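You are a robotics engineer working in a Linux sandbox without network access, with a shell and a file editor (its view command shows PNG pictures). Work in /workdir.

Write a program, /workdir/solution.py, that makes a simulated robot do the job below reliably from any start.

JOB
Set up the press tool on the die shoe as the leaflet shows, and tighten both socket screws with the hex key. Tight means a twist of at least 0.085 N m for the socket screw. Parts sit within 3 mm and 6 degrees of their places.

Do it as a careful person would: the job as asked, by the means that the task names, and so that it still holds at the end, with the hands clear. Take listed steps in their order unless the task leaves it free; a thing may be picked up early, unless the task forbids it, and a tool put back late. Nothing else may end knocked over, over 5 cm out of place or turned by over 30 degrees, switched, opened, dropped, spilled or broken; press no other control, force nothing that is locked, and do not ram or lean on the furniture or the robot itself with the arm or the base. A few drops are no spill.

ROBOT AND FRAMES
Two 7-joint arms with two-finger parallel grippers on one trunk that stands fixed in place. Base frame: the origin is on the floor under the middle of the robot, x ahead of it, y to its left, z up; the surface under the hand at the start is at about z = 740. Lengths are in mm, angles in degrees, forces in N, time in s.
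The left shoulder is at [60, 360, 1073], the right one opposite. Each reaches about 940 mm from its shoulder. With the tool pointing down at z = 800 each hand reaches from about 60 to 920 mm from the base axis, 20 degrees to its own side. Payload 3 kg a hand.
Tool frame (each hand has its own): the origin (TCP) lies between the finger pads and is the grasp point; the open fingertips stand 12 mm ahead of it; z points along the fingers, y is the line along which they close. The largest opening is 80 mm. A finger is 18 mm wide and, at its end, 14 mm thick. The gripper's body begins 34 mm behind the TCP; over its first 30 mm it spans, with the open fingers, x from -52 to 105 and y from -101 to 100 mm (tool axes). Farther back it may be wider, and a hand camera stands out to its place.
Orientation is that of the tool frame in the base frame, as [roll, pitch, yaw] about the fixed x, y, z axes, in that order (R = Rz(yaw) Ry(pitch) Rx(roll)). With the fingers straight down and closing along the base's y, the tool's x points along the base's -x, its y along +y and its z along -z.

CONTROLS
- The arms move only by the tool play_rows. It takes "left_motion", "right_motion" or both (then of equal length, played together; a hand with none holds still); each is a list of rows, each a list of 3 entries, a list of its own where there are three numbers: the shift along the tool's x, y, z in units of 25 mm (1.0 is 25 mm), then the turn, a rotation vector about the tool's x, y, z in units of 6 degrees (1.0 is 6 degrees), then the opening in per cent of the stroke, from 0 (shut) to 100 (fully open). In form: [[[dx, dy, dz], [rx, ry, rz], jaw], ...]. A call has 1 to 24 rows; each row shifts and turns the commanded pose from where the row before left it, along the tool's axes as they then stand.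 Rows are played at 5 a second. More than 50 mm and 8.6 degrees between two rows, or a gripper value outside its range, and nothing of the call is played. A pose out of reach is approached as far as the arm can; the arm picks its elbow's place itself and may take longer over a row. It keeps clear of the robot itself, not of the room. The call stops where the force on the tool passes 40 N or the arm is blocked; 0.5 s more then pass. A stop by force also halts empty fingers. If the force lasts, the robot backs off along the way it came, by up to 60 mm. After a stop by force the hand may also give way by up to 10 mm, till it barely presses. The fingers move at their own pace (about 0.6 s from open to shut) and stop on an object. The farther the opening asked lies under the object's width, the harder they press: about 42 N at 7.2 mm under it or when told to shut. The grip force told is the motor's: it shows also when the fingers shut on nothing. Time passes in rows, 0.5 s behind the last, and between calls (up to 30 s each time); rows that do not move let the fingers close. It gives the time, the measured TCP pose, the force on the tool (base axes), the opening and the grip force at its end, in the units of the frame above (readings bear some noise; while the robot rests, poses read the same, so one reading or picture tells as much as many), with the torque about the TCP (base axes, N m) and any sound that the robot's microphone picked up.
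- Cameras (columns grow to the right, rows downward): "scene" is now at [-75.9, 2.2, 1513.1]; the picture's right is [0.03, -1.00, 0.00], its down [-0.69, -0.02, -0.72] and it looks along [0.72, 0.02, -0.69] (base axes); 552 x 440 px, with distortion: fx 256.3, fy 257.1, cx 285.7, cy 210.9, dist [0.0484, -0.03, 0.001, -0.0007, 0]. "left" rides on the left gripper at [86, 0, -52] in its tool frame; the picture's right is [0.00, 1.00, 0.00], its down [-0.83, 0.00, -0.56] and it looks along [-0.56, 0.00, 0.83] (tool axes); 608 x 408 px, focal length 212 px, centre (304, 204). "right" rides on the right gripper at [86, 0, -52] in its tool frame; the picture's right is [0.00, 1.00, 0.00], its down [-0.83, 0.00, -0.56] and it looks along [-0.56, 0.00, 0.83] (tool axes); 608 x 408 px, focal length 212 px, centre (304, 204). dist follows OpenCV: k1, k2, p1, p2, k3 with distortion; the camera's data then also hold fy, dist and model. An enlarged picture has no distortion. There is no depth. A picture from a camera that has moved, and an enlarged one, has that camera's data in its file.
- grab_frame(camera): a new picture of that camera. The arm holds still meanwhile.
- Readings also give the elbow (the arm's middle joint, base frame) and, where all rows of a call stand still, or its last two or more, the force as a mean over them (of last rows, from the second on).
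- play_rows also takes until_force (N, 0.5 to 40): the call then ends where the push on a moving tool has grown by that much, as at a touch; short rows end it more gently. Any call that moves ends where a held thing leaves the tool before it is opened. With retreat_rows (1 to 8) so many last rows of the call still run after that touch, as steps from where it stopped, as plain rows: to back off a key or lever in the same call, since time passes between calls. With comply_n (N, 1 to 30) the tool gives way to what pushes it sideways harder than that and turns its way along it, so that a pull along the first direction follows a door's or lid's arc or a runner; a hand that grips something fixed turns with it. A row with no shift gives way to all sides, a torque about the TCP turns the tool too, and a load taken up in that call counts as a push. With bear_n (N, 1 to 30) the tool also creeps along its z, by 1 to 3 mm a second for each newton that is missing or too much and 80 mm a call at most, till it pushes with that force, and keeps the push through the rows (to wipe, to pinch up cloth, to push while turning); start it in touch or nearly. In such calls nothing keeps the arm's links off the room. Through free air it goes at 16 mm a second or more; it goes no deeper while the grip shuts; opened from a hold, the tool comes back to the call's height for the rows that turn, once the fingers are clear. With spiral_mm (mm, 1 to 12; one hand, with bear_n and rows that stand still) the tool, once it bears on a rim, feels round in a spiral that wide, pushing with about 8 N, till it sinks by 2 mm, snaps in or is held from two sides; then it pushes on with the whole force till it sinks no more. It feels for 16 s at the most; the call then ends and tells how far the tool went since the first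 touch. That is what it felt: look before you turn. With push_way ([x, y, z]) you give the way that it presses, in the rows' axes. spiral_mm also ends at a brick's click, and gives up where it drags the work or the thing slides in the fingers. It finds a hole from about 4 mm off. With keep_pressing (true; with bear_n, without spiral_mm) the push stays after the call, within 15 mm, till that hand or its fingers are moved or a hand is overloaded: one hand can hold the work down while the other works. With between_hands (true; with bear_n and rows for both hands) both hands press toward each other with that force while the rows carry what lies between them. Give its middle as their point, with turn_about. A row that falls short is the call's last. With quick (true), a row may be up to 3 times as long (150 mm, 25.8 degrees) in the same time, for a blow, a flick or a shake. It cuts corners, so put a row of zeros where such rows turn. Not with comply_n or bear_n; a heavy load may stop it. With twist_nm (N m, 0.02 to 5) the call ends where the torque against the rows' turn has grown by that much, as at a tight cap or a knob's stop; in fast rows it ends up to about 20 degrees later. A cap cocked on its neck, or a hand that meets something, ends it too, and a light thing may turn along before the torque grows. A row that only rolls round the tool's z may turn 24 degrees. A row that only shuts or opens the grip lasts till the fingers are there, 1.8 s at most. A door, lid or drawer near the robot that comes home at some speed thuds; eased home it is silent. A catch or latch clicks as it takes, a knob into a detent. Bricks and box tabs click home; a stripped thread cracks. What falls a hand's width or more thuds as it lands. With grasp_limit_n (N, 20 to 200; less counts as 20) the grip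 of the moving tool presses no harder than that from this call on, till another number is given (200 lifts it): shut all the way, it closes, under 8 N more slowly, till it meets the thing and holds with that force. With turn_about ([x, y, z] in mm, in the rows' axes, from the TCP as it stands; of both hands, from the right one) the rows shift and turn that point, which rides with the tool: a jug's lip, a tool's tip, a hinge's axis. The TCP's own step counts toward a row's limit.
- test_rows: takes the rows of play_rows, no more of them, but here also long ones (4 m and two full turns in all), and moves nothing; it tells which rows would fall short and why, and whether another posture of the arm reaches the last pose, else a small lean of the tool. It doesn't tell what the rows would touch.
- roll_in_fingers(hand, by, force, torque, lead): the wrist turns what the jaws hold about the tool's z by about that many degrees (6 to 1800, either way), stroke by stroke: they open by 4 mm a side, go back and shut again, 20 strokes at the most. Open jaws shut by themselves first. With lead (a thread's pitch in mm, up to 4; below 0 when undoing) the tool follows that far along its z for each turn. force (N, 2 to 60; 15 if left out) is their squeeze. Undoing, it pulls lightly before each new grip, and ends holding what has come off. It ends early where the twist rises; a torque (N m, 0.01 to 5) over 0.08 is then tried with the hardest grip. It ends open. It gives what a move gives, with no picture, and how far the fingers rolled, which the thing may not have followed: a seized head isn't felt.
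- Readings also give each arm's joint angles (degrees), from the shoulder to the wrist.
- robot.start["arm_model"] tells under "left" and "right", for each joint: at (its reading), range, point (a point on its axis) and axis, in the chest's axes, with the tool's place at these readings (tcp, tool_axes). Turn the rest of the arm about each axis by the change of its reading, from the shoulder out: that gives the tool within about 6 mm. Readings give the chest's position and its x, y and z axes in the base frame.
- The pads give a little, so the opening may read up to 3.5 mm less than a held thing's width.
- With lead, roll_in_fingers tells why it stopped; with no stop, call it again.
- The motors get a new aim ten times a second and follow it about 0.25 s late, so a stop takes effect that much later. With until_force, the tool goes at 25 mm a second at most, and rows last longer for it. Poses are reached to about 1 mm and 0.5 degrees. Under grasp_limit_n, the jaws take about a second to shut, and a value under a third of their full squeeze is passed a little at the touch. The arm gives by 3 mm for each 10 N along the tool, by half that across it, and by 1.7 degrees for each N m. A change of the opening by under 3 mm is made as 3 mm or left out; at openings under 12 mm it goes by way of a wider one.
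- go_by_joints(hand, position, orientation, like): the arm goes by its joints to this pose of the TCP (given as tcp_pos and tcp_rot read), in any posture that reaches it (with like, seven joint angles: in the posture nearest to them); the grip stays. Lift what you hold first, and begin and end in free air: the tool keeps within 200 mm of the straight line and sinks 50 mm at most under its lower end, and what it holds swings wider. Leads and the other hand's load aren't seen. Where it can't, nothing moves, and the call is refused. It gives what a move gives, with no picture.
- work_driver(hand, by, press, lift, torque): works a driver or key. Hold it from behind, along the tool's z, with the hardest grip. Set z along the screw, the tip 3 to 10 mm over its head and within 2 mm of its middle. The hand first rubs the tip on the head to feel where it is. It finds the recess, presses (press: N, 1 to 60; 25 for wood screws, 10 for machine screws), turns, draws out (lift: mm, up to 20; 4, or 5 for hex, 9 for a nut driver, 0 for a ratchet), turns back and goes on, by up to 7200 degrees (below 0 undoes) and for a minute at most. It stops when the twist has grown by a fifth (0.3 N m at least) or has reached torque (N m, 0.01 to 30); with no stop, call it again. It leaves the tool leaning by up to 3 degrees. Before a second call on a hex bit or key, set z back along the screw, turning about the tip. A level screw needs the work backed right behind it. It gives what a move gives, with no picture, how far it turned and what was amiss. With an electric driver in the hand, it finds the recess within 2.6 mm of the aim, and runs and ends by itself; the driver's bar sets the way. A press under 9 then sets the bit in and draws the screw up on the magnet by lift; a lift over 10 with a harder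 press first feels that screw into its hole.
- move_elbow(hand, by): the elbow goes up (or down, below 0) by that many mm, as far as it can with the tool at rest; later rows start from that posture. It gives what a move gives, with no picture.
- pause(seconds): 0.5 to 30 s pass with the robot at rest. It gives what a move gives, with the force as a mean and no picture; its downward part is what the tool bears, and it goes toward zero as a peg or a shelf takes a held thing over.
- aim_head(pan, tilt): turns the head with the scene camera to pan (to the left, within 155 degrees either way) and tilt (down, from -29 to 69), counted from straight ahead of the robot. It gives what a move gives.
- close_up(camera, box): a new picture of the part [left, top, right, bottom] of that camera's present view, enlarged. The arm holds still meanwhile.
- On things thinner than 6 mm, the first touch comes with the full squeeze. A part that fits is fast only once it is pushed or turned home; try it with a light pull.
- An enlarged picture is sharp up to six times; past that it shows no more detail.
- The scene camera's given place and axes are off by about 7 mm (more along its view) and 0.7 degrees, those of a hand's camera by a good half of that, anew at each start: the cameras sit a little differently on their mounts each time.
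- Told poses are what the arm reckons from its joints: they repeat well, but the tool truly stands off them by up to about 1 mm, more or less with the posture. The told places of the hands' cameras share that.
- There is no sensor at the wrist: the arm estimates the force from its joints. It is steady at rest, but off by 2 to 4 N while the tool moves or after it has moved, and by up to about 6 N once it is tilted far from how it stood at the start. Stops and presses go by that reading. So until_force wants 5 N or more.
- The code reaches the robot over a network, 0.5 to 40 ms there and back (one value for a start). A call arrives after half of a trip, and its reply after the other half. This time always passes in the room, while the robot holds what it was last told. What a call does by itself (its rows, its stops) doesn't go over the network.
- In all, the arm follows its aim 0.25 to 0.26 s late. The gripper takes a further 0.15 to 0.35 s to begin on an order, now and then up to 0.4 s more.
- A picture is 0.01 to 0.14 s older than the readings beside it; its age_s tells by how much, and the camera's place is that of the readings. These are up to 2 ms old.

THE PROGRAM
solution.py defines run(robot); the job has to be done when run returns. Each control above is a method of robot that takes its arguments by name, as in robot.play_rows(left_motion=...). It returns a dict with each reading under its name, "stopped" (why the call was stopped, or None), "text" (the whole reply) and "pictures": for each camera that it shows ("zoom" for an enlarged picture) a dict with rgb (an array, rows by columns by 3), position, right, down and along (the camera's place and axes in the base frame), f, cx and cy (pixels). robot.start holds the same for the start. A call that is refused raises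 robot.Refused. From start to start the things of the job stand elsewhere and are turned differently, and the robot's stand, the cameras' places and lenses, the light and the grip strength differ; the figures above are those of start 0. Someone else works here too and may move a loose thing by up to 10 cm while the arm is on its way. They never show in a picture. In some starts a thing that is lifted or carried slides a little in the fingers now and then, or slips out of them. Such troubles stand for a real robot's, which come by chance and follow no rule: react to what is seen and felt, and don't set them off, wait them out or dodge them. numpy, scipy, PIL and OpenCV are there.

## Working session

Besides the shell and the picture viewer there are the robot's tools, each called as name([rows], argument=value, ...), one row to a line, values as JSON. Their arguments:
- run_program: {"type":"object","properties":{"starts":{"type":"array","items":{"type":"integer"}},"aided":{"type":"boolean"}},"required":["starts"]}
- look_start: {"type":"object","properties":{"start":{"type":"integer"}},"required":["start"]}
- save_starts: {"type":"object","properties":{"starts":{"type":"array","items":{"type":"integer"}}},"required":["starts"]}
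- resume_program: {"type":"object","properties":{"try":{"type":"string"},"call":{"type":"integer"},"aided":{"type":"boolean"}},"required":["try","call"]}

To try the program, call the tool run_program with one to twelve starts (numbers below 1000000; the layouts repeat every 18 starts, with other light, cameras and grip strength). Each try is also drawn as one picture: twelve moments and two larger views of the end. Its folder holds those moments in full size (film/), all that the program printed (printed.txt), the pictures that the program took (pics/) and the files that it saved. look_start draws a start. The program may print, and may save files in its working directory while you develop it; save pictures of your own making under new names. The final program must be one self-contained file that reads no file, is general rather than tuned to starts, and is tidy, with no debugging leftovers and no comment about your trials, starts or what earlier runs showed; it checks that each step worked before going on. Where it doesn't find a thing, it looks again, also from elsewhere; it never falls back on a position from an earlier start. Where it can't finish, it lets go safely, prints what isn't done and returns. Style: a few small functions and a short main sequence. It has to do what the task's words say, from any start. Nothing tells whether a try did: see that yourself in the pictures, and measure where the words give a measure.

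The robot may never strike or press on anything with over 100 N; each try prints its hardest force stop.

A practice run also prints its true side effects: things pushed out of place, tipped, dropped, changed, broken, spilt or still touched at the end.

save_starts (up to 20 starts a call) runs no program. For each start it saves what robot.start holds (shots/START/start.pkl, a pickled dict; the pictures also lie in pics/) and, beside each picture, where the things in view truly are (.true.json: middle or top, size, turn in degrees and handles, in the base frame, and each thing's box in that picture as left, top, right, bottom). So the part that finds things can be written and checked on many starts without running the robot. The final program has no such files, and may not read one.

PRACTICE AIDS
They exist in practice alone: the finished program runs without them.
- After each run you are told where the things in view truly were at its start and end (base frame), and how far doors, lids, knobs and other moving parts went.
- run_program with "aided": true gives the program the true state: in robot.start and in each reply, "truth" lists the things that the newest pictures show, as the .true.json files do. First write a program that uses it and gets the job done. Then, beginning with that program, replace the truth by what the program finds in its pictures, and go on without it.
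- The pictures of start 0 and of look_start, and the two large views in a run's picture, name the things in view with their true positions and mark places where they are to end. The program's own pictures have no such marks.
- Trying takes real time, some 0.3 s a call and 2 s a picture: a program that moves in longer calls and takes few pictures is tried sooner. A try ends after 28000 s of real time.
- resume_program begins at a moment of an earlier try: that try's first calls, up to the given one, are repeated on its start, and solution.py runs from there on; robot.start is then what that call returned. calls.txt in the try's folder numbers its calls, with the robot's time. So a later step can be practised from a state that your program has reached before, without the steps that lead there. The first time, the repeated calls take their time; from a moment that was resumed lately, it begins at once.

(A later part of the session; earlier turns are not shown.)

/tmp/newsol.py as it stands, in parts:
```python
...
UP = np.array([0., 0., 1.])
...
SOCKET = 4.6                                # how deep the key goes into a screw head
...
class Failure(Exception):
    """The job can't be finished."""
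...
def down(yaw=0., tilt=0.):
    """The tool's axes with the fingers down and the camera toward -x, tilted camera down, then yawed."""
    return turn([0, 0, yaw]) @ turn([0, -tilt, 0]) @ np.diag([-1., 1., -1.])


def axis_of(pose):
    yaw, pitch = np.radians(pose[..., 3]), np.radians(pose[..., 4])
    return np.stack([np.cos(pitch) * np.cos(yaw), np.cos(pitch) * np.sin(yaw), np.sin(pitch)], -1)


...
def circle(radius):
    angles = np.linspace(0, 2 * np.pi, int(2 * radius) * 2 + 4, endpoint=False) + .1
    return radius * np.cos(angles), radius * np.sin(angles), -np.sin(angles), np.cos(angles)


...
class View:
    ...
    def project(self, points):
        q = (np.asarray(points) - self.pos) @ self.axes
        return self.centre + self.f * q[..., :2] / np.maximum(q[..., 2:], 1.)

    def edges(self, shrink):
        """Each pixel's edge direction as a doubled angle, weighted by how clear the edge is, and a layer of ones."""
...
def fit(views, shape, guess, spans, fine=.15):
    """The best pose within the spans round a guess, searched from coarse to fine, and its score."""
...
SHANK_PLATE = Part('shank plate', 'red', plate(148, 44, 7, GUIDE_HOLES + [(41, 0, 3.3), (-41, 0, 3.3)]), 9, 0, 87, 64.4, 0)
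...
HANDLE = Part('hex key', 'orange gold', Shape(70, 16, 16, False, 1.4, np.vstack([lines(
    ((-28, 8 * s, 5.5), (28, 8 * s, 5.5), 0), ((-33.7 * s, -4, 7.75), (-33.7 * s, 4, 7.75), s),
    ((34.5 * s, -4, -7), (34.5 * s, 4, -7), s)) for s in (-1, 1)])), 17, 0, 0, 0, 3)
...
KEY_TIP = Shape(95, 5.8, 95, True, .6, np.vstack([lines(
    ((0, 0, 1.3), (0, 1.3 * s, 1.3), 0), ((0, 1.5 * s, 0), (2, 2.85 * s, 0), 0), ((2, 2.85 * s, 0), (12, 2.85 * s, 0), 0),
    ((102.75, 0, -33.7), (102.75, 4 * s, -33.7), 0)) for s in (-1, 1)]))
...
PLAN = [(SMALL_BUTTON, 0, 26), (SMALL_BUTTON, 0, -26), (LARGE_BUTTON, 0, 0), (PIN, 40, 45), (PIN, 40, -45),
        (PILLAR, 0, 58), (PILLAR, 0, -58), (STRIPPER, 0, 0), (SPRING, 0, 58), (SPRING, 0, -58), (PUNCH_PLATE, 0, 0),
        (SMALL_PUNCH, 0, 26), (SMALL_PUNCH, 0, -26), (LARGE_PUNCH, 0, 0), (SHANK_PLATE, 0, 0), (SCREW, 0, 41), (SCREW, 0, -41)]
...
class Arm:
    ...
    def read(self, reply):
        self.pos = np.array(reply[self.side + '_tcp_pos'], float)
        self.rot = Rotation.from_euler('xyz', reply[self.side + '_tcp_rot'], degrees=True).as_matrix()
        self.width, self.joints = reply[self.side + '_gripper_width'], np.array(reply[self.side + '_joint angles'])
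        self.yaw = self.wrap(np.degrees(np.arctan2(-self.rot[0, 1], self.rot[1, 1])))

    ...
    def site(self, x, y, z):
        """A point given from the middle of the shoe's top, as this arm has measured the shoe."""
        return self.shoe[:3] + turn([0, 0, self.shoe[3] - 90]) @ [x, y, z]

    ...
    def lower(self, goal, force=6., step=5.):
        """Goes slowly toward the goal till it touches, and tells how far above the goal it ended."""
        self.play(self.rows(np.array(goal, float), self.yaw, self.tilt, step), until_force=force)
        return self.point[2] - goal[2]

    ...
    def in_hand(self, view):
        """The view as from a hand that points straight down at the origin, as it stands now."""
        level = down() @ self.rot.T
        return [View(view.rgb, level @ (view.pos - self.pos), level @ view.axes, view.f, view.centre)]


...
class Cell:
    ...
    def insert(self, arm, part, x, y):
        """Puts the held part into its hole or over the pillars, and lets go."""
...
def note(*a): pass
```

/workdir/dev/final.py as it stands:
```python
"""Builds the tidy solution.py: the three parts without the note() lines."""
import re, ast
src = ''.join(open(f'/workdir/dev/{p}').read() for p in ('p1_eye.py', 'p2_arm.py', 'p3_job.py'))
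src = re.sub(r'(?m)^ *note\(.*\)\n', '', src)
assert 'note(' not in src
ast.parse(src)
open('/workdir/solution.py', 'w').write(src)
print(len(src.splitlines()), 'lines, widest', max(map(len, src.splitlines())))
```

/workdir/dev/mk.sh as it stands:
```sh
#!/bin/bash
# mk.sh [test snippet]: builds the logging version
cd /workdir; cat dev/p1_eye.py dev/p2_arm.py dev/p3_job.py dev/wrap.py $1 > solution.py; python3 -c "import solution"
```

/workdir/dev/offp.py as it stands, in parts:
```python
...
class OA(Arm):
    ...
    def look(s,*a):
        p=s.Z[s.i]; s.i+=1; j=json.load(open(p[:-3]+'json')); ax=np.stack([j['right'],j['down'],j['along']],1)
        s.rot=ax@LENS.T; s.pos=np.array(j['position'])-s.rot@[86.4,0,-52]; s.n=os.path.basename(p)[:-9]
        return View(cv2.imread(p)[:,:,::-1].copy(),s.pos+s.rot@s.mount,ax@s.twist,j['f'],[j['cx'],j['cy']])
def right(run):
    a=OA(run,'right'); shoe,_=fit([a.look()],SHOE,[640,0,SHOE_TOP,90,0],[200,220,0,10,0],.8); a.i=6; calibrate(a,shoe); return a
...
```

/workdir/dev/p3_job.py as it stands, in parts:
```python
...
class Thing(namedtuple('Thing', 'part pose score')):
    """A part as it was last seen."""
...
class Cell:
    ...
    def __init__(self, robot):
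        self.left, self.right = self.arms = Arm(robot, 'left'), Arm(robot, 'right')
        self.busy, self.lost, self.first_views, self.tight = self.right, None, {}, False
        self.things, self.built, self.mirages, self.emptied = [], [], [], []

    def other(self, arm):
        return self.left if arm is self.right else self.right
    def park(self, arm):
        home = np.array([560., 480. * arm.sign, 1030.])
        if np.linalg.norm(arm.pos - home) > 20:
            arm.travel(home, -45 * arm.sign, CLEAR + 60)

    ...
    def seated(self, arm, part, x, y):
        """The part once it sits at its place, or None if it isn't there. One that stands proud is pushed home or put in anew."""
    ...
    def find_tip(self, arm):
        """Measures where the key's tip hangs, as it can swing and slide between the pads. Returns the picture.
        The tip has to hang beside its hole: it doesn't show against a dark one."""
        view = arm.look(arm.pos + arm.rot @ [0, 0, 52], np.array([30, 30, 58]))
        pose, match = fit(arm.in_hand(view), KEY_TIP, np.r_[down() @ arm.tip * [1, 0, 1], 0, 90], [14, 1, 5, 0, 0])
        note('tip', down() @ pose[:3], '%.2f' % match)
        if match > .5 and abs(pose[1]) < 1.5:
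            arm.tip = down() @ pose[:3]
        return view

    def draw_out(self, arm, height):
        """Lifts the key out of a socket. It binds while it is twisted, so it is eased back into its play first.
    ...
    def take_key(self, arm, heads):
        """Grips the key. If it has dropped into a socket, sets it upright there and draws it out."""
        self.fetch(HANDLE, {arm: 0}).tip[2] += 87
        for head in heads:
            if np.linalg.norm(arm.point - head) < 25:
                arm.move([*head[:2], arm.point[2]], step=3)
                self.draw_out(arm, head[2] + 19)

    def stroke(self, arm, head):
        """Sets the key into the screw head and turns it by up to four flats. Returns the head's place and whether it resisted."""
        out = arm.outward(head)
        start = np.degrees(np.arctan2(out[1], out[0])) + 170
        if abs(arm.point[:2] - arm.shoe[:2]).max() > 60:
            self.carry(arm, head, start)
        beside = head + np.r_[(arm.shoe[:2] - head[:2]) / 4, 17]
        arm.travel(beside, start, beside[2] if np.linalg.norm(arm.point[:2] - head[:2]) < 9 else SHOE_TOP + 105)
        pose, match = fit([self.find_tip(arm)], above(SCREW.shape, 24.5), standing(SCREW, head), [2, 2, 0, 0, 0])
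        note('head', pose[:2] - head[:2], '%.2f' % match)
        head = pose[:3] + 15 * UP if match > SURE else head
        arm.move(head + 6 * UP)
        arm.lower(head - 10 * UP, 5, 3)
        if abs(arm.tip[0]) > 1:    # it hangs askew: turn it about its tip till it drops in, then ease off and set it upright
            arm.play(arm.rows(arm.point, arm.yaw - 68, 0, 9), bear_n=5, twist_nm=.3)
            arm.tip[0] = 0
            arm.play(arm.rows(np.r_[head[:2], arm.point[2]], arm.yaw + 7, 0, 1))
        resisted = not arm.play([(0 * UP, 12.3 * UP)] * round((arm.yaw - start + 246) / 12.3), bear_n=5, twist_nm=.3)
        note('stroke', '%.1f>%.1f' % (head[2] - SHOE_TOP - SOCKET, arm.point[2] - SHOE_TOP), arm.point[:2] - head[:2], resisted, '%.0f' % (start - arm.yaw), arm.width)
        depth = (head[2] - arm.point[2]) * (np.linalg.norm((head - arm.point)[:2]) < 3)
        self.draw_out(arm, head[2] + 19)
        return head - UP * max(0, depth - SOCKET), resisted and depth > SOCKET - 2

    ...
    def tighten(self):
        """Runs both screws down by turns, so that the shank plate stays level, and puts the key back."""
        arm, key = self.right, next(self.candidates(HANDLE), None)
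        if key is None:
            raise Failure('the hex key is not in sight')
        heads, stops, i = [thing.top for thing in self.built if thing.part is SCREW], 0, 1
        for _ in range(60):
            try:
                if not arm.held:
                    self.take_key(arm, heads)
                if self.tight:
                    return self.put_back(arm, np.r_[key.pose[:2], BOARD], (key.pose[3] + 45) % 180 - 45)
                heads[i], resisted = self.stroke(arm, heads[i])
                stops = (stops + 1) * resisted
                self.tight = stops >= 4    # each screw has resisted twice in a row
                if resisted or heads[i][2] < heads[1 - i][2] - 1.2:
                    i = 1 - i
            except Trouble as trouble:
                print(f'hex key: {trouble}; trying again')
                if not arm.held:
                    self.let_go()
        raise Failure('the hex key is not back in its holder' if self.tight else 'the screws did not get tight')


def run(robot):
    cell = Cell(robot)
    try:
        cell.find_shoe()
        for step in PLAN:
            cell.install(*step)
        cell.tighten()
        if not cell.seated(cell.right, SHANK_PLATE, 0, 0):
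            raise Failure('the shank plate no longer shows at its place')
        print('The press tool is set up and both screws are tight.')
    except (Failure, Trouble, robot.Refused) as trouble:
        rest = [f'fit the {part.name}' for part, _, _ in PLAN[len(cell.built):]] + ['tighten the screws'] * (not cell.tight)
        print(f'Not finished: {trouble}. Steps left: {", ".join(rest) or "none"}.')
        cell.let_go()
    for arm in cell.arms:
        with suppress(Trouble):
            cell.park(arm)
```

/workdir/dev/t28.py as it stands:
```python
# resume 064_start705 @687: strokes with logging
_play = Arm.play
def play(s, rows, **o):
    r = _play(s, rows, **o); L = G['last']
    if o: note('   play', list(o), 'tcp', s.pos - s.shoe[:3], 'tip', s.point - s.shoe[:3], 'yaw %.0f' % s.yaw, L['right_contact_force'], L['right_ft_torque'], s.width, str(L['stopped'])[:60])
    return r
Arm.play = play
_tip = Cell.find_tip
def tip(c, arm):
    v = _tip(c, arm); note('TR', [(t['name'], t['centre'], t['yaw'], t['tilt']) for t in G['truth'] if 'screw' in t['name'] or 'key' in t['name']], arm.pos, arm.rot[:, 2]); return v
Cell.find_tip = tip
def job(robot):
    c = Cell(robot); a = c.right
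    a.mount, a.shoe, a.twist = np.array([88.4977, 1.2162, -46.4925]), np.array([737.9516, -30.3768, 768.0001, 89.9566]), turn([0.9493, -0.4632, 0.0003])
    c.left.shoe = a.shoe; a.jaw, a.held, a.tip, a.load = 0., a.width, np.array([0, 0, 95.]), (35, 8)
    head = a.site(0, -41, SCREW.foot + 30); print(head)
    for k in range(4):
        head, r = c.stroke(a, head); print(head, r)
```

```bash
cd /workdir; grep -n "^def fit(" -B42 -A32 dev/p1_eye.py; grep -n "^def axis_of" -A6 dev/p1_eye.py; grep -n "^def lines" -A12 dev/p1_eye.py
```

```text
139-            field = (slope ** 2).sum(2) / (ndimage.maximum_filter((abs(slope) ** 2).sum(2), 3) + .04 ** 2)
140-            self.cache[shrink] = np.dstack([field.real, field.imag, np.ones(field.shape)]).astype(np.float32)
141-        return self.cache[shrink]
142-
143-    def mask(self, tints):
144-        """The pixels that have one of the tints, and a layer of ones."""
145-        if 'labels' not in self.cache:
146-            image = (cv2.GaussianBlur(self.rgb, (0, 0), .8) + 8.) / (np.median(self.rgb, (0, 1)) + 8.)
147-            red, green, blue = np.log(image, dtype=np.float32).transpose(2, 0, 1)
148-            gaps = [(red - green - r) ** 2 + (blue - green - b) ** 2 + .09 * (green - g) ** 2 for r, b, g in TINTS.values()]
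149-            self.cache['labels'] = np.argmin(gaps, 0)
150-        mask = np.isin(self.cache['labels'], [list(TINTS).index(tint) for tint in tints.split()])
151-        return np.dstack([mask, np.ones(mask.shape)]).astype(np.float32)
152-
153-
154-def lookup(image, pixels):
155-    return cv2.remap(image, (pixels - .5).astype(np.float32), None, cv2.INTER_LINEAR)
156-
157-
158-def score(views, shape, poses, grain):
159-    """How well the outline lies on the pictures' edges at each of the poses, from 0 to 1."""
160-    if len(poses) > 2000:
161-        return np.concatenate([score(views, shape, poses[i:i + 2000], grain) for i in range(0, len(poses), 2000)])
162-    total = seen = wanted = 0
163-    along, edges = axis_of(poses), shape.edges[::int(np.ceil(grain))]
164-    for view in views:
165-        eye = view.pos - poses[:, :3]
166-        across = np.cross(eye if shape.round else UP, along)
167-        across /= np.linalg.norm(across, axis=1, keepdims=True) + 1e-9
168-        frame = (np.stack([along, across, np.cross(along, across)], 1) @ view.axes).astype(np.float32)
169-        points = edges[:, :3] @ frame - (eye @ view.axes).astype(np.float32)[:, None]
170-        tangents = edges[:, 3:6] @ frame
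171-        rays = points[..., :2] / np.maximum(points[..., 2:], 1)
172-        tx, ty = (tangents[..., i] - rays[..., i] * tangents[..., 2] for i in (0, 1))
173-        shrink = 2 ** max(0, round(2 * np.log2(grain * view.f / np.linalg.norm(eye, axis=1).mean())) / 2)
174-        field = lookup(view.edges(shrink), (rays * view.f + view.centre) / shrink)
175-        match = (field[..., 0] * (ty * ty - tx * tx) - field[..., 1] * 2 * tx * ty) / (tx * tx + ty * ty + 1e-9)
176-        shown = edges[:, 6] * (eye * along).sum(1, keepdims=True) >= 0
177-        total, seen, wanted = total + (match * shown).sum(1), seen + (field[..., 2] * shown).sum(1), wanted + shown.sum(1)
178-    return total / np.maximum(seen, .6 * wanted)
179-
180-
181:def fit(views, shape, guess, spans, fine=.15):
182-    """The best pose within the spans round a guess, searched from coarse to fine, and its score."""
183-    random = np.random.default_rng(0)
184-    spans = np.array(spans, float)
185-    per_mm = np.r_[1, 1, 1, [115 / shape.length] * 2] * (spans > 0)
186-    count = int(np.clip(np.prod(2 * spans[spans > 0] / per_mm[spans > 0] / shape.grain + 1), 200, 100000))
187-    poses = guess + random.uniform(-1, 1, (count, 5)) * spans
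188-    for step in np.geomspace(shape.grain, fine / 4, 10):
189-        scores = score(views, shape, poses, max(step, fine))
190-        best = poses[np.argsort(-scores)[:12]]
191-        poses = np.vstack([best, np.repeat(best, 4 * np.count_nonzero(spans), 0)])
192-        poses[12:] += random.normal(0, .7 * step, poses[12:].shape) * per_mm
193-    return best[0], scores.max()
194-
195-
196-def fit_lying(views, shape, guess, spans, fine=.15):
197-    """As fit, either end up. The score also asks for both sides and the ends, which a mere straight edge lacks."""
198-    guesses = guess, guess * [1, 1, 1, 1, -1] + [0, 0, 0, 180, 2 * shape.slope]
199-    pose, match = max((fit(views, shape, guess, spans, fine) for guess in guesses), key=lambda result: result[1])
200-    if not shape.round:
201-        return pose, match
202-    side = np.sign(shape.edges[:, 1]) * shape.edges[:, 3]
203-    weakest = min(score(views, shape._replace(edges=shape.edges[side == s]), pose[None], 2 * fine)[0] for s in (-1, 0, 1))
204-    return pose, .6 * (match + weakest)
205-
206-
207-def fit_leaning(views, shape, foot):
208-    """As fit_lying, for a round part that leans any way with its foot near the point."""
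209-    raised = shape._replace(edges=shape.edges + np.float32([shape.length / 2, 0, 0, 0, 0, 0, 0]))
210-    pose, _ = fit(views, raised, np.r_[foot, 0, 55], [3, 3, 2, 180, 30], .4)
211-    return fit_lying(views, shape, pose + np.r_[axis_of(pose) * shape.length / 2, 0, 0], [1, 1, 1, 2, 2], .4)
212-
213-
43:def axis_of(pose):
44-    yaw, pitch = np.radians(pose[..., 3]), np.radians(pose[..., 4])
45-    return np.stack([np.cos(pitch) * np.cos(yaw), np.cos(pitch) * np.sin(yaw), np.sin(pitch)], -1)
46-
47-
48-# ---- Outlines: rows of edge point (along, across, facing), its tangent, and the end from which it shows (0: any)
49-
89:def lines(*ends):
90-    """Straight edges, each given as its two ends and the end of the thing from which it shows."""
91-    edges = []
92-    for a, b, end in ends:
93-        way = np.subtract(b, a)
94-        edges.append(columns(*np.linspace(a, b, max(14, int(abs(way).max() / 6))).T, *way / np.linalg.norm(way), end))
95-    return np.vstack(edges)
96-
97-
98-def plate(length, width, height, holes, middle=0):
99-    """The top face of a plate with holes at (along, across, radius). Its own middle may lie off the line across = 0."""
100-    x, y, z = length / 2, width / 2, height / 2
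101-    edges = [lines(((5 - x, s * y, z), (x - 5, s * y, z), 0), ((s * x, 5 - y, z), (s * x, y - 5, z), 0)) for s in (-1, 1)]
```

```bash
cd /workdir; cat > /tmp/o6.py <<'E'
import sys; sys.path.insert(0,'/workdir/dev')
from offp import *
HELD=KEY_TIP._replace(length=190,edges=KEY_TIP.edges-np.float32([95,0,0,0,0,0,0]))
for run in sys.argv[1:]:
    try: a=right(run)
    except Exception as e: print(run,'cal',e); continue
    N=len(a.Z); a.i=N-24; old=new=np.array([0,0,98.]); O=[];W=[]
    while a.i<N-1:
        v=a.look(); a.i+=1
        p,m=fit(a.in_hand(v),KEY_TIP,np.r_[down()@old*[1,0,1],0,90],[14,1,5,0,0])
        q,n=fit(a.in_hand(v),HELD,[0,0,95-new[2],0,90],[0,1,5,0,10])
        if m>.5: old=down()@p[:3]; O.append([*old,m])
        if n>.5: new=down()@(q[:3]-95*axis_of(q)); W.append([*new,n])
    O,W=np.array(O),np.array(W)
    if len(O) and len(W): print(run,len(O),'old',O.mean(0)[:3],O.std(0)[[0,2]],'%.2f'%O[:,3].mean(),len(W),'new',W.mean(0)[:3],W.std(0)[[0,2]],'%.2f'%W[:,3].mean(),flush=True)
E
(OMP_NUM_THREADS=1 timeout 400 python3 /tmp/o6.py $(ls runs | grep '^06[34]') > /tmp/a.txt &  OMP_NUM_THREADS=1 timeout 400 python3 /tmp/o6.py $(ls runs | grep '^059') > /tmp/b.txt; wait); cat /tmp/a.txt /tmp/b.txt
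```

```text
063_start700 11 old [ 0.7  0.2 95.8] [0.4 0.5] 0.67 11 new [ 0.7  0.2 95.8] [0.3 0.3] 0.67
063_start701 11 old [ 0.3  0.3 96.4] [0.3 0.2] 0.70 11 new [ 0.4  0.3 96.4] [0.3 0.2] 0.70
064_start702 11 old [ 0.5  0.2 95.4] [0.3 0.3] 0.65 11 new [ 0.6  0.2 95.4] [0.3 0.3] 0.65
064_start703 11 old [ 0.4  0.2 94.8] [0.6 0.4] 0.64 11 new [ 0.6  0.2 94.5] [0.9 0.6] 0.63
064_start704 11 old [ 0.5  0.2 95.9] [0.4 0.2] 0.67 11 new [ 0.4  0.2 95.9] [0.4 0.2] 0.67
064_start705 12 old [ 3.3 -1.8 93.1] [0.5 0.8] 0.69 12 new [ 3.7 -1.8 92.4] [0.7 1.1] 0.71
064_start706 11 old [-0.5  0.1 95.5] [1.7 0.7] 0.60 11 new [-0.2  0.1 95.1] [1.6 1. ] 0.60
064_start707 11 old [ 1.1  0.2 93.5] [0.4 0.7] 0.66 11 new [ 1.5  0.2 92.8] [0.4 0.9] 0.66
064_start708 11 old [ 0.6  0.1 95.9] [0.2 0.3] 0.66 11 new [ 0.6  0.1 95.9] [0.2 0.5] 0.66
064_start709 11 old [ 1.7 -0.1 94.6] [0.5 0.8] 0.72 11 new [ 1.5 -0.1 94.9] [0.3 0.3] 0.72
064_start710 11 old [ 0.8  0.2 96.2] [0.2 0.4] 0.72 11 new [ 0.7  0.2 96.3] [0.2 0.4] 0.73
064_start711 11 old [  0.9   0.2 103. ] [0.5 3. ] 0.68 11 new [  0.8   0.2 103.1] [0.5 3. ] 0.68
059_start600 11 old [ 0.5  0.  95.9] [0.3 0.6] 0.68 11 new [ 0.5  0.  95.9] [0.3 0.6] 0.68
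059_start601 11 old [ 0.5  0.1 96.4] [0.2 0.2] 0.61 11 new [ 0.5  0.1 96.4] [0.2 0.2] 0.62
059_start602 11 old [ 0.2 -0.3 94. ] [0.3 0.5] 0.64 11 new [ 0.4 -0.3 93.8] [0.3 0.5] 0.64
059_start603 11 old [-0.1 -1.4 98. ] [0.3 0.1] 0.69 11 new [-0.1 -1.4 98. ] [0.3 0.1] 0.69
059_start605 11 old [ 0.7 -0.1 96.8] [0.1 0.1] 0.66 11 new [ 0.7 -0.1 96.9] [0.2 0.1] 0.67
059_start606 11 old [ 0.4  0.  96.6] [0.4 0.3] 0.64 11 new [ 0.4  0.  96.6] [0.4 0.3] 0.65
059_start607 5 old [-1.3  0.7 99.1] [2.4 3.6] 0.60 3 new [ -2.3   1.1 103.9] [3.2 1.2] 0.56
059_start608 11 old [ 0.8 -0.2 96.9] [0.4 0.1] 0.68 11 new [ 0.8 -0.2 97. ] [0.4 0.1] 0.68
059_start609 11 old [ 0.2  0.  95.5] [0.3 1.1] 0.60 11 new [ 0.2  0.  95.6] [0.3 0.9] 0.60
059_start610 11 old [ 0.1  0.1 95.9] [0.2 0.2] 0.63 11 new [ 0.2  0.1 95.8] [0.2 0.3] 0.63
059_start611 11 old [ 0.6  0.1 96.6] [0.4 0.7] 0.64 11 new [ 0.6  0.1 96.6] [0.4 0.7] 0.64
```

```bash
cd /workdir; cat > /tmp/o7.py <<'E'
import sys; sys.path.insert(0,'/workdir/dev')
from offp import *
ims=[]
for run,ks in (('064_start705',(60,40,2)),('064_start708',(8,)),('059_start603',(8,))):
    a=right(run); N=len(a.Z); print(run,a.mount,Rotation.from_matrix(a.twist).as_rotvec(degrees=True))
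    for k in ks:
        a.i=N-k; v=a.in_hand(a.look())[0]
        p,m=fit([v],KEY_TIP,[0,0,-96,0,90],[14,1,5,0,0]); print(down()@p[:3],m,v.rgb.shape)
        col=[]
        for centre,h in ((np.array([-33.7,0,7]),22),(np.array([33.7,0,-5]),40),(np.array([0,0,-90]),40)):
            c=v.project(centre[None])[0]; Z=4
            M=np.array([[Z,0,160-Z*c[0]+Z/2],[0,Z,Z*h-Z*c[1]+Z/2]]); im=cv2.warpAffine(v.rgb[:,:,::-1].copy(),M,(320,2*Z*h),flags=cv2.INTER_CUBIC)
            im=(255*(im/255.)**.6).astype(np.uint8)
            for pose,color in ((p,(0,255,0)),(np.array([0,0,-96.5,0,90]),(255,255,0))):
                al=axis_of(pose); ac=np.cross(v.pos-pose[:3],al); ac/=np.linalg.norm(ac)
                for q in v.project(pose[:3]+KEY_TIP.edges[::4,:3]@np.stack([al,ac,np.cross(al,ac)])): cv2.circle(im,tuple(int(x) for x in (q-c)*Z+[160,Z*h]),1,color,-1)
            col.append(cv2.rotate(im,cv2.ROTATE_180))
        ims.append(np.vstack(col))
cv2.imwrite('/tmp/m.png',np.hstack(ims))
E
python3 /tmp/o7.py
```

```text
064_start705 [ 88.5   1.2 -46.5] [ 0.9 -0.5  0. ]
[ 4.  -1.  92.6] 0.6416354860578265 (408, 608, 3)
[ 3.8 -1.7 92.2] 0.6684506280081612 (408, 608, 3)
[ 3.4 -1.8 92.9] 0.701617785862514 (408, 608, 3)
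064_start708 [ 85.5   1.  -54.9] [ 0.2 -0.1  0.2]
[ 0.8  0.2 95.7] 0.6989075796944755 (408, 608, 3)
059_start603 [ 91.1  -3.3 -57.3] [ 0.1 -0.4  0.2]
[-0.  -1.4 98.1] 0.7104227202279227 (408, 608, 3)
```

View /tmp/m.png

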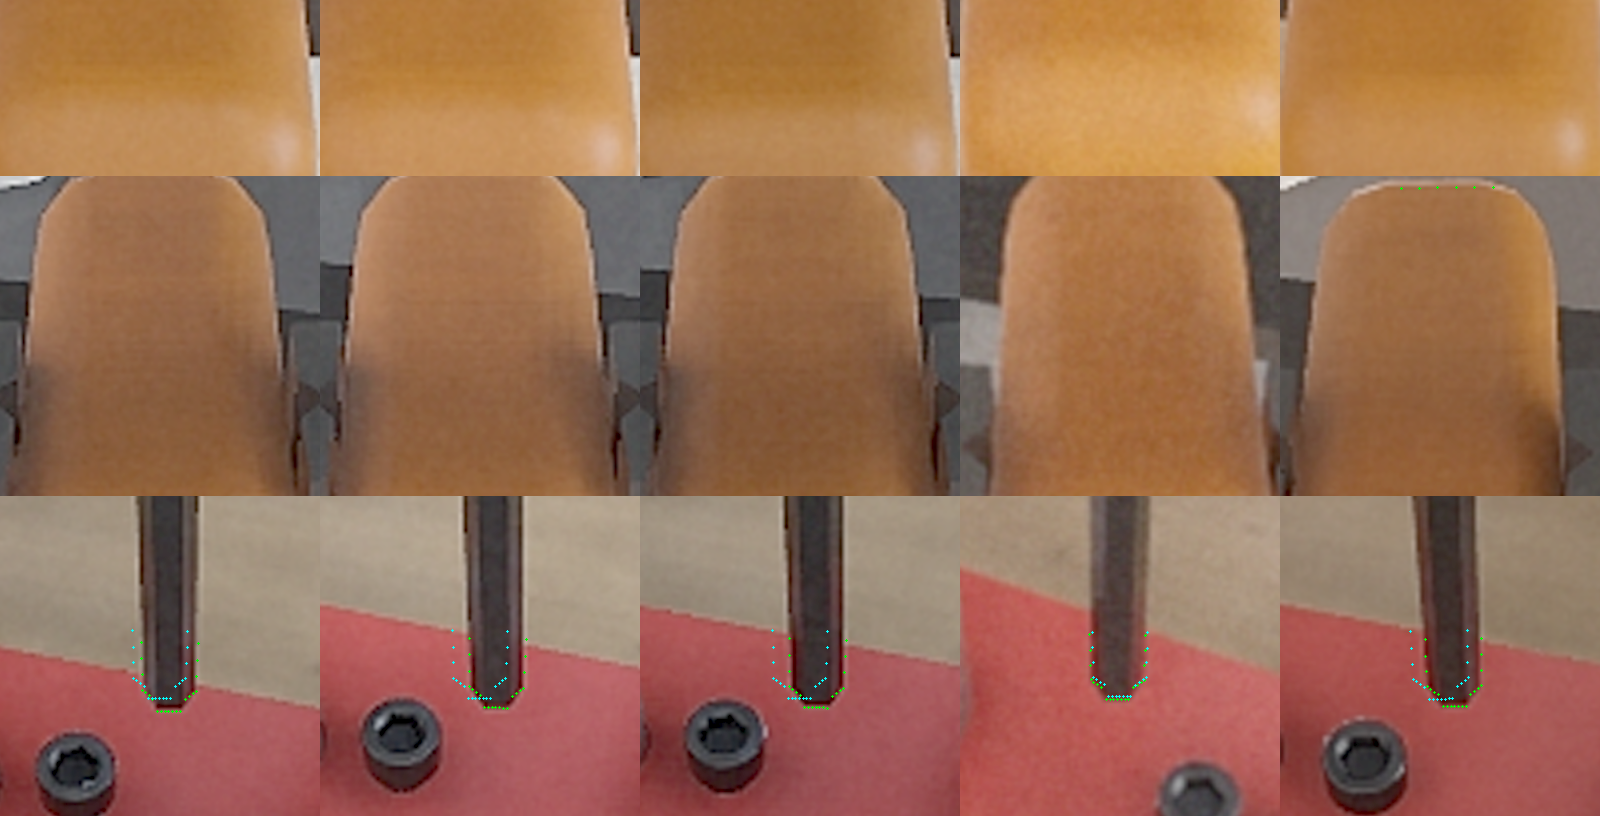

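```bash
cd /workdir; cat dev/ed.py; python3 - <<'E'
p='dev/p3_job.py'; s=open(p).read()
def sub(a,b):
    global s
    assert s.count(a)==1,a
    s=s.replace(a,b)
sub("""        self.things, self.built, self.mirages, self.emptied = [], [], [], []
""","""        self.things, self.built, self.mirages, self.emptied = [], [], [], []
        self.tip_error = np.zeros(3)    # from where the key's tip shows to where it is felt
""")
sub("""        pose, match = fit(arm.in_hand(view), KEY_TIP, np.r_[down() @ arm.tip * [1, 0, 1], 0, 90], [14, 1, 5, 0, 0])
""","""        guess = np.r_[down() @ (arm.tip - self.tip_error) * [1, 0, 1], 0, 90]
        pose, match = fit(arm.in_hand(view), KEY_TIP, guess, [14, 1, 5, 0, 0])
""")
sub("""        if match > .5 and abs(pose[1]) < 1.5:
            arm.tip = down() @ pose[:3]
""","""        if match > .5 and abs(pose[1]) < 2.5:
            arm.tip = down() @ pose[:3] + self.tip_error
""")
sub("""        arm.lower(head - 10 * UP, 5, 3)
""","""        early = arm.lower(head - 10 * UP, 5, 3) - 10
""")
sub("""        self.draw_out(arm, head[2] + 19)
        return head - UP""","""        if 3 - early < depth < SOCKET - 2:    # it touched early, then dropped in: the tip is farther along the line of sight
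            self.tip_error += early * (arm.tip - arm.mount) / (arm.tip - arm.mount)[2]
        note('early', '%.1f %.1f' % (early, depth), self.tip_error)
        self.draw_out(arm, head[2] + 19)
        return head - UP""")
sub("""        for _ in range(60):
            try:
                if not arm.held:
                    self.take_key(arm, heads)
                if self.tight:
                    return self.put_back""","""        for count in range(64):
            try:
                if not arm.held:
                    self.take_key(arm, heads)
                if self.tight or count >= 60:
                    return self.put_back""")
sub("""        raise Failure('the hex key is not back in its holder' if self.tight else 'the screws did not get tight')
""","""        raise Failure('the hex key is not back in its holder')
""")
sub("""        cell.tighten()
""","""        cell.tighten()
        if not cell.tight:
            raise Failure('the screws did not get tight')
""")
open(p,'w').write(s)
t=open('dev/t28.py').read()
t=t[:t.index("    head = a.site")]+'''    c.built = [Thing(p, np.r_[a.site(x, y, p.foot + p.shape.height / 2), 90, 90 * p.shape.round], 1.) for p, x, y in PLAN]
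    print([t.top for t in c.built[-2:]])
    c.candidates = lambda part: iter([Thing(HANDLE, np.r_[817, -363, 839, 0, 0], 1.)])
    c.tighten(); print('tight', c.tight, c.seated(a, SHANK_PLATE, 0, 0)); c.park(a)
'''
open('dev/t29.py','w').write(t)
E
dev/mk.sh dev/t29.py
```

```text
def sub(path, a, b):
    s = open(path).read(); assert s.count(a) == 1, (path, a[:60], s.count(a)); open(path, 'w').write(s.replace(a, b))
def between(path, a, b, new):
    s = open(path).read(); i = s.index(a); j = s.index(b, i); open(path, 'w').write(s[:i] + new + s[j:])
P1, P2, P3 = 'dev/p1_eye.py', 'dev/p2_arm.py', 'dev/p3_job.py'
```

resume_program(try="064_start705", call=687, aided=true)

```text
start 705: the program ran to its end; ended at 1650 s after 245 calls; force stops 0; side effects: none; picture: runs/066_start705/film.png
truly, at the start (base frame, mm): large die button middle [622.0, -315.0, 778.0], turned -25.0 degrees; large punch middle [661.0, -308.0, 771.0], turned -90.0 degrees; small die button middle [728.0, -195.0, 778.0], turned -3.0 degrees; small punch middle [661.0, -198.0, 771.0], turned -90.0 degrees; small die button middle [767.0, -230.0, 778.0], turned -115.0 degrees; small punch middle [661.0, -253.0, 771.0], turned -90.0 degrees; guide pillar middle [817.0, -253.0, 800.0], turned -90.0 degrees; gauge pin middle [583.0, -363.0, 764.0], turned -90.0 degrees; die spring middle [706.0, -268.0, 781.0], turned 18.0 degrees; guide pillar middle [817.0, -308.0, 800.0], turned -90.0 degrees; gauge pin middle [661.0, -363.0, 764.0], turned -90.0 degrees; die spring middle [778.0, -290.0, 781.0], turned -177.0 degrees; stripper plate middle [703.0, 210.0, 764.0], turned -90.0 degrees; punch plate middle [618.0, 210.0, 767.0], turned -90.0 degrees; shank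 plate middle [788.0, 210.0, 778.0], turned -90.0 degrees; t-handle hex key middle [817.0, -363.0, 796.0], turned 0.0 degrees
truly, at the end (base frame, mm): large punch middle [738.0, -30.0, 806.0], turned -91.0 degrees; small punch middle [738.0, -56.0, 806.0], turned -90.0 degrees; small punch middle [739.0, -4.0, 806.0], turned -92.0 degrees; guide pillar middle [738.0, -88.0, 800.0], turned -87.0 degrees; die spring middle [739.0, 27.0, 798.0], turned 20.0 degrees; guide pillar middle [739.0, 28.0, 800.0], turned -80.0 degrees; gauge pin middle [778.0, -75.0, 773.0], turned -180.0 degrees; die spring middle [737.0, -88.0, 798.0], turned -159.0 degrees; stripper plate middle [738.0, -30.0, 781.0], turned -90.0 degrees; punch plate middle [738.0, -30.0, 818.0], turned -91.0 degrees; shank plate middle [739.0, -31.0, 848.0], turned -92.0 degrees; socket screw middle [737.0, -71.0, 830.0], turned -173.0 degrees; socket screw middle [739.0, 11.0, 830.0], turned 168.0 degrees; spindle bush middle [588.0, 480.0, 756.0], turned -90.0 degrees; spindle washer middle [588.0, 410.0, 763.0], turned -90.0 degrees; wing nut middle [643.0, 445.0, 762.0], turned -90.0 degrees
[array([737.98,  10.62, 851.  ]), array([737.92, -71.38, 851.  ])]
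tight True Thing(part=Part(name='shank plate', tints='red', shape=Shape(length=148, width=44, height=7, round=False, grain=3.0, edges=array([[-69.  , -22.  ,   3.5 , ...,   0.  ,   0.  ,   0.  ],
END 245 1650.0 {'play_rows': 1486, 'close_up': 10} 1501
```

```bash
cd /workdir; cp dev/bak/c15/solution.py .; L=$(ls -d runs/066*)/log.txt; grep "stroke\|early\| tip \[.*\] 0\.\|binds" $L | grep -v play | cut -c1-70 | tr -s ' ' | tr '\n' ' ' | sed 's/ [0-9]* tip/\ntip/g'; echo; grep " TR " $L | tail -3 | cut -c1-200; tail -8 $L | cut -c1-200
```

```text
tip [ 3.72 -1.33 93.28] 0.60  8 stroke 78.4>83.3 [-0.45 -0.91] False 246 15.5  8 early 4.3 -0.3 [-2.73 -0.08 4.31] 
tip [ 2.85 -1.59 94.18] 0.66  16 stroke 78.4>77.2 [ 0.32 -0.39] False 246 15.5  16 early -4.8 5.8 [-2.73 -0.08 4.31] 
tip [ 3.28 -1.93 93.62] 0.66  26 stroke 78.4>78.6 [-0.52 -0.63] False 246 15.5  26 early -1.7 4.4 [-2.73 -0.08 4.31] 
tip [ 3.14 -1.46 93.61] 0.63  34 stroke 78.4>77.8 [ 0.29 -0.07] False 246 15.5  34 early -4.4 5.2 [-2.73 -0.08 4.31] 
tip [ 2.62 -1.51 94. ] 0.64  42 stroke 77.8>79.3 [ 0.63 -0.77] False 246 15.5  42 early -2.1 3.1 [-2.73 -0.08 4.31] 
tip [ 2.94 -1.52 93.34] 0.65  51 stroke 77.8>76.7 [-0.25 -0.41] False 246 15.3  51 early -2.5 5.6 [-2.73 -0.08 4.31] 
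tip [ 2.57 -1.68 94.2 ] 0.63  59 stroke 76.7>75.1 [ 0.49 -0.33] False 246 15.5  59 early -4.9 6.3 [-2.73 -0.08 4.31] 
tip [ 3.14 -1.71 92.97] 0.65  69 stroke 77.2>77.9 [-0. -0.15] False 246 15.5  69 early -3.0 3.9 [-2.73 -0.08 4.31] 
tip [ 2.66 -1.48 93.26] 0.64  77 stroke 77.2>76.8 [ 0.05 -0.47] False 246 15.5  77 early -4.0 5.0 [-2.73 -0.08 4.31] 
tip [ 4.79 -1.86 90.45] 0.65  87 stroke 76.8>79.0 [-1.5 -0.47] False 245 15.5  87 early -1.6 2.4 [-2.73 -0.08 4.31] 
tip [ 2.89 -1.46 93.47] 0.68  95 stroke 76.8>75.5 [-0.37 -0.02] False 246 15.5  95 early -2.1 5.9 [-2.73 -0.08 4.31] 
tip [ 2.44 -1.59 94.03] 0.68  103 stroke 75.5>74.1 [ 0.09 -0.67] False 246 15.5  103 early -5.1 6.0 [-2.73 -0.08 4.31] 
tip [ 2.34 -1.59 94.17] 0.67  111 stroke 74.1>73.5 [ 0.51 -0.71] False 246 15.5  111 early -4.4 5.2 [-2.73 -0.08 4.31] 
tip [ 2.31 -1.92 93.81] 0.61  121 stroke 75.1>75.3 [ 0.41 -0.85] False 246 15.5  121 early -3.7 4.4 [-2.73 -0.08 4.31] 
tip [ 2.33 -1.43 93.85] 0.64  130 stroke 75.1>75.2 [-0.23 -0.24] True 42 15.5  130 early -4.3 4.4 [-2.73 -0.08 4.31] 
tip [ 2.41 -1.59 93.21] 0.60  139 stroke 73.5>73.8 [ 0.44 -0.69] False 246 15.3  139 early -3.6 4.3 [-2.73 -0.08 4.31] 
tip [ 1.92 -1.64 94.34] 0.63  149 stroke 75.1>74.1 [ 1.13 -0.94] False 246 15.5  149 early -2.8 5.5 [-2.73 -0.08 4.31] 
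tip [ 2.55 -1.43 93.24] 0.65  157 stroke 74.1>74.8 [ 0.33 -0.04] True 39 15.5  157 early -3.6 3.9 [-2.73 -0.08 4.31] 
tip [ 2.39 -1.55 93.59] 0.65  166 stroke 73.5>73.0 [ 0.32 -0.41] True 176 15.5  166 early -4.4 5.1 [-2.73 -0.08 4.31] 
tip [ 3.24 -1.88 92.35] 0.64  176 stroke 74.1>75.2 [-0.74 -0.28] False 246 15.3  176 early -0.4 3.5 [-2.73 -0.08 4.31] 
tip [ 3.82 -1.47 92.16] 0.62  186 stroke 74.1>74.8 [ 0.01 -0.24] False 248 15.5  186 early -3.4 3.9 [-2.73 -0.08 4.31] 
tip [ 3.13 -1.44 93.4 ] 0.68  194 stroke 74.1>73.4 [-0.5 -0.63] True 141 15.5  194 early -5.0 5.4 [-2.73 -0.08 4.31] 
tip [ 3.08 -1.62 92.87] 0.70  203 stroke 73.0>74.0 [ 0.14 -0.47] True 3 15.5  203 early -3.7 3.6 [-2.73 -0.08 4.31] 
tip [ 2.69 -1.78 93.52] 0.60  212 stroke 73.4>73.2 [0.67 0.28] True 27 15.5  212 early -2.3 4.8 [-2.73 -0.08 4.31]  214 binds [739.91 10.79 849.86] 
tip [ 1.18 -1.76 94.96] 0.68  226 stroke 73.0>71.8 [-1.96 -0.75] True 70 15.5  226 early -2.1 5.8 [-2.73 -0.08 4.31] 
tip [ 2.15 -1.93 93.76] 0.64 
   209 TR [('socket screw', [737.0, -71.0, 830.0], -167.0, 0), ('socket screw', [738.0, 11.0, 830.0], -177.0, 0), ('t-handle hex key', [738.0, -1.0, 914.0], -161.0, 1)] [738.3  -1.6 960.7] [-0.  0. -1
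   221 TR [('socket screw', [739.0, -71.0, 830.0], -165.0, 0), ('socket screw', [738.0, 11.0, 830.0], 170.0, 0), ('t-handle hex key', [738.0, -62.0, 914.0], -167.0, 1)] [738.4 -62.6 960.3] [ 0.  0. -1
   232 TR [('socket screw', [737.0, -71.0, 830.0], -173.0, 0), ('socket screw', [739.0, 11.0, 830.0], 168.0, 0), ('t-handle hex key', [817.0, -352.0, 835.0], 0.0, 1)] [ 817.2 -351.4  881.4] [-0.  0. -
tight True Thing(part=Part(name='shank plate', tints='red', shape=Shape(length=148, width=44, height=7, round=False, grain=3.0, edges=array([[-69.  , -22.  ,   3.5 , ...,   0.  ,   0.  ,   0.  ],
       [-62.73, -22.  ,   3.5 , ...,   0.  ,   0.  ,   0.  ],
       [-56.45, -22.  ,   3.5 , ...,   0.  ,   0.  ,   0.  ],
       ...,
       [-39.44,  -2.91,   3.5 , ...,   0.47,   0.  ,   0.  ],
       [-38.45,  -2.09,   3.5 , ...,   0.77,   0.  ,   0.  ],
       [-37.84,  -0.95,   3.5 , ...,   0.96,   0.  ,   0.  ]], shape=(166, 7), dtype=float32), slope=0), hold=9, sunk=0, mouth=87, foot=64.4, hole=0), pose=array([739.17, -30.69, 835.83,  88.27,  -0.1
END 245 1650.0 {'play_rows': 1486, 'close_up': 10} 1501
```

```bash
cd /workdir; python3 dev/final.py; mkdir -p dev/bak/c16; cp dev/p?_*.py solution.py dev/bak/c16/; diff dev/bak/c15/solution.py solution.py; grep -n "note(\|truth\|open(" solution.py; python3 -m pyflakes solution.py 2>&1 | head
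```

```text
1171 lines, widest 130
583a584
>         self.tip_error = np.zeros(3)    # from where the key's tip shows to where it is felt
1068,1070c1069,1072
<         pose, match = fit(arm.in_hand(view), KEY_TIP, np.r_[down() @ arm.tip * [1, 0, 1], 0, 90], [14, 1, 5, 0, 0])
<         if match > .5 and abs(pose[1]) < 1.5:
<             arm.tip = down() @ pose[:3]
---
>         guess = np.r_[down() @ (arm.tip - self.tip_error) * [1, 0, 1], 0, 90]
>         pose, match = fit(arm.in_hand(view), KEY_TIP, guess, [14, 1, 5, 0, 0])
>         if match > .5 and abs(pose[1]) < 2.5:
>             arm.tip = down() @ pose[:3] + self.tip_error
1104c1106
<         arm.lower(head - 10 * UP, 5, 3)
---
>         early = arm.lower(head - 10 * UP, 5, 3) - 10
1110a1113,1114
>         if 3 - early < depth < SOCKET - 2:    # it touched early, then dropped in: the tip is farther along the line of sight
>             self.tip_error += early * (arm.tip - arm.mount) / (arm.tip - arm.mount)[2]
1131c1135
<         for _ in range(60):
---
>         for count in range(64):
1135c1139
<                 if self.tight:
---
>                 if self.tight or count >= 60:
1146c1150
<         raise Failure('the hex key is not back in its holder' if self.tight else 'the screws did not get tight')
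---
>         raise Failure('the hex key is not back in its holder')
1155a1160,1161
>         if not cell.tight:
>             raise Failure('the screws did not get tight')
python3.13: No module named pyflakes
```

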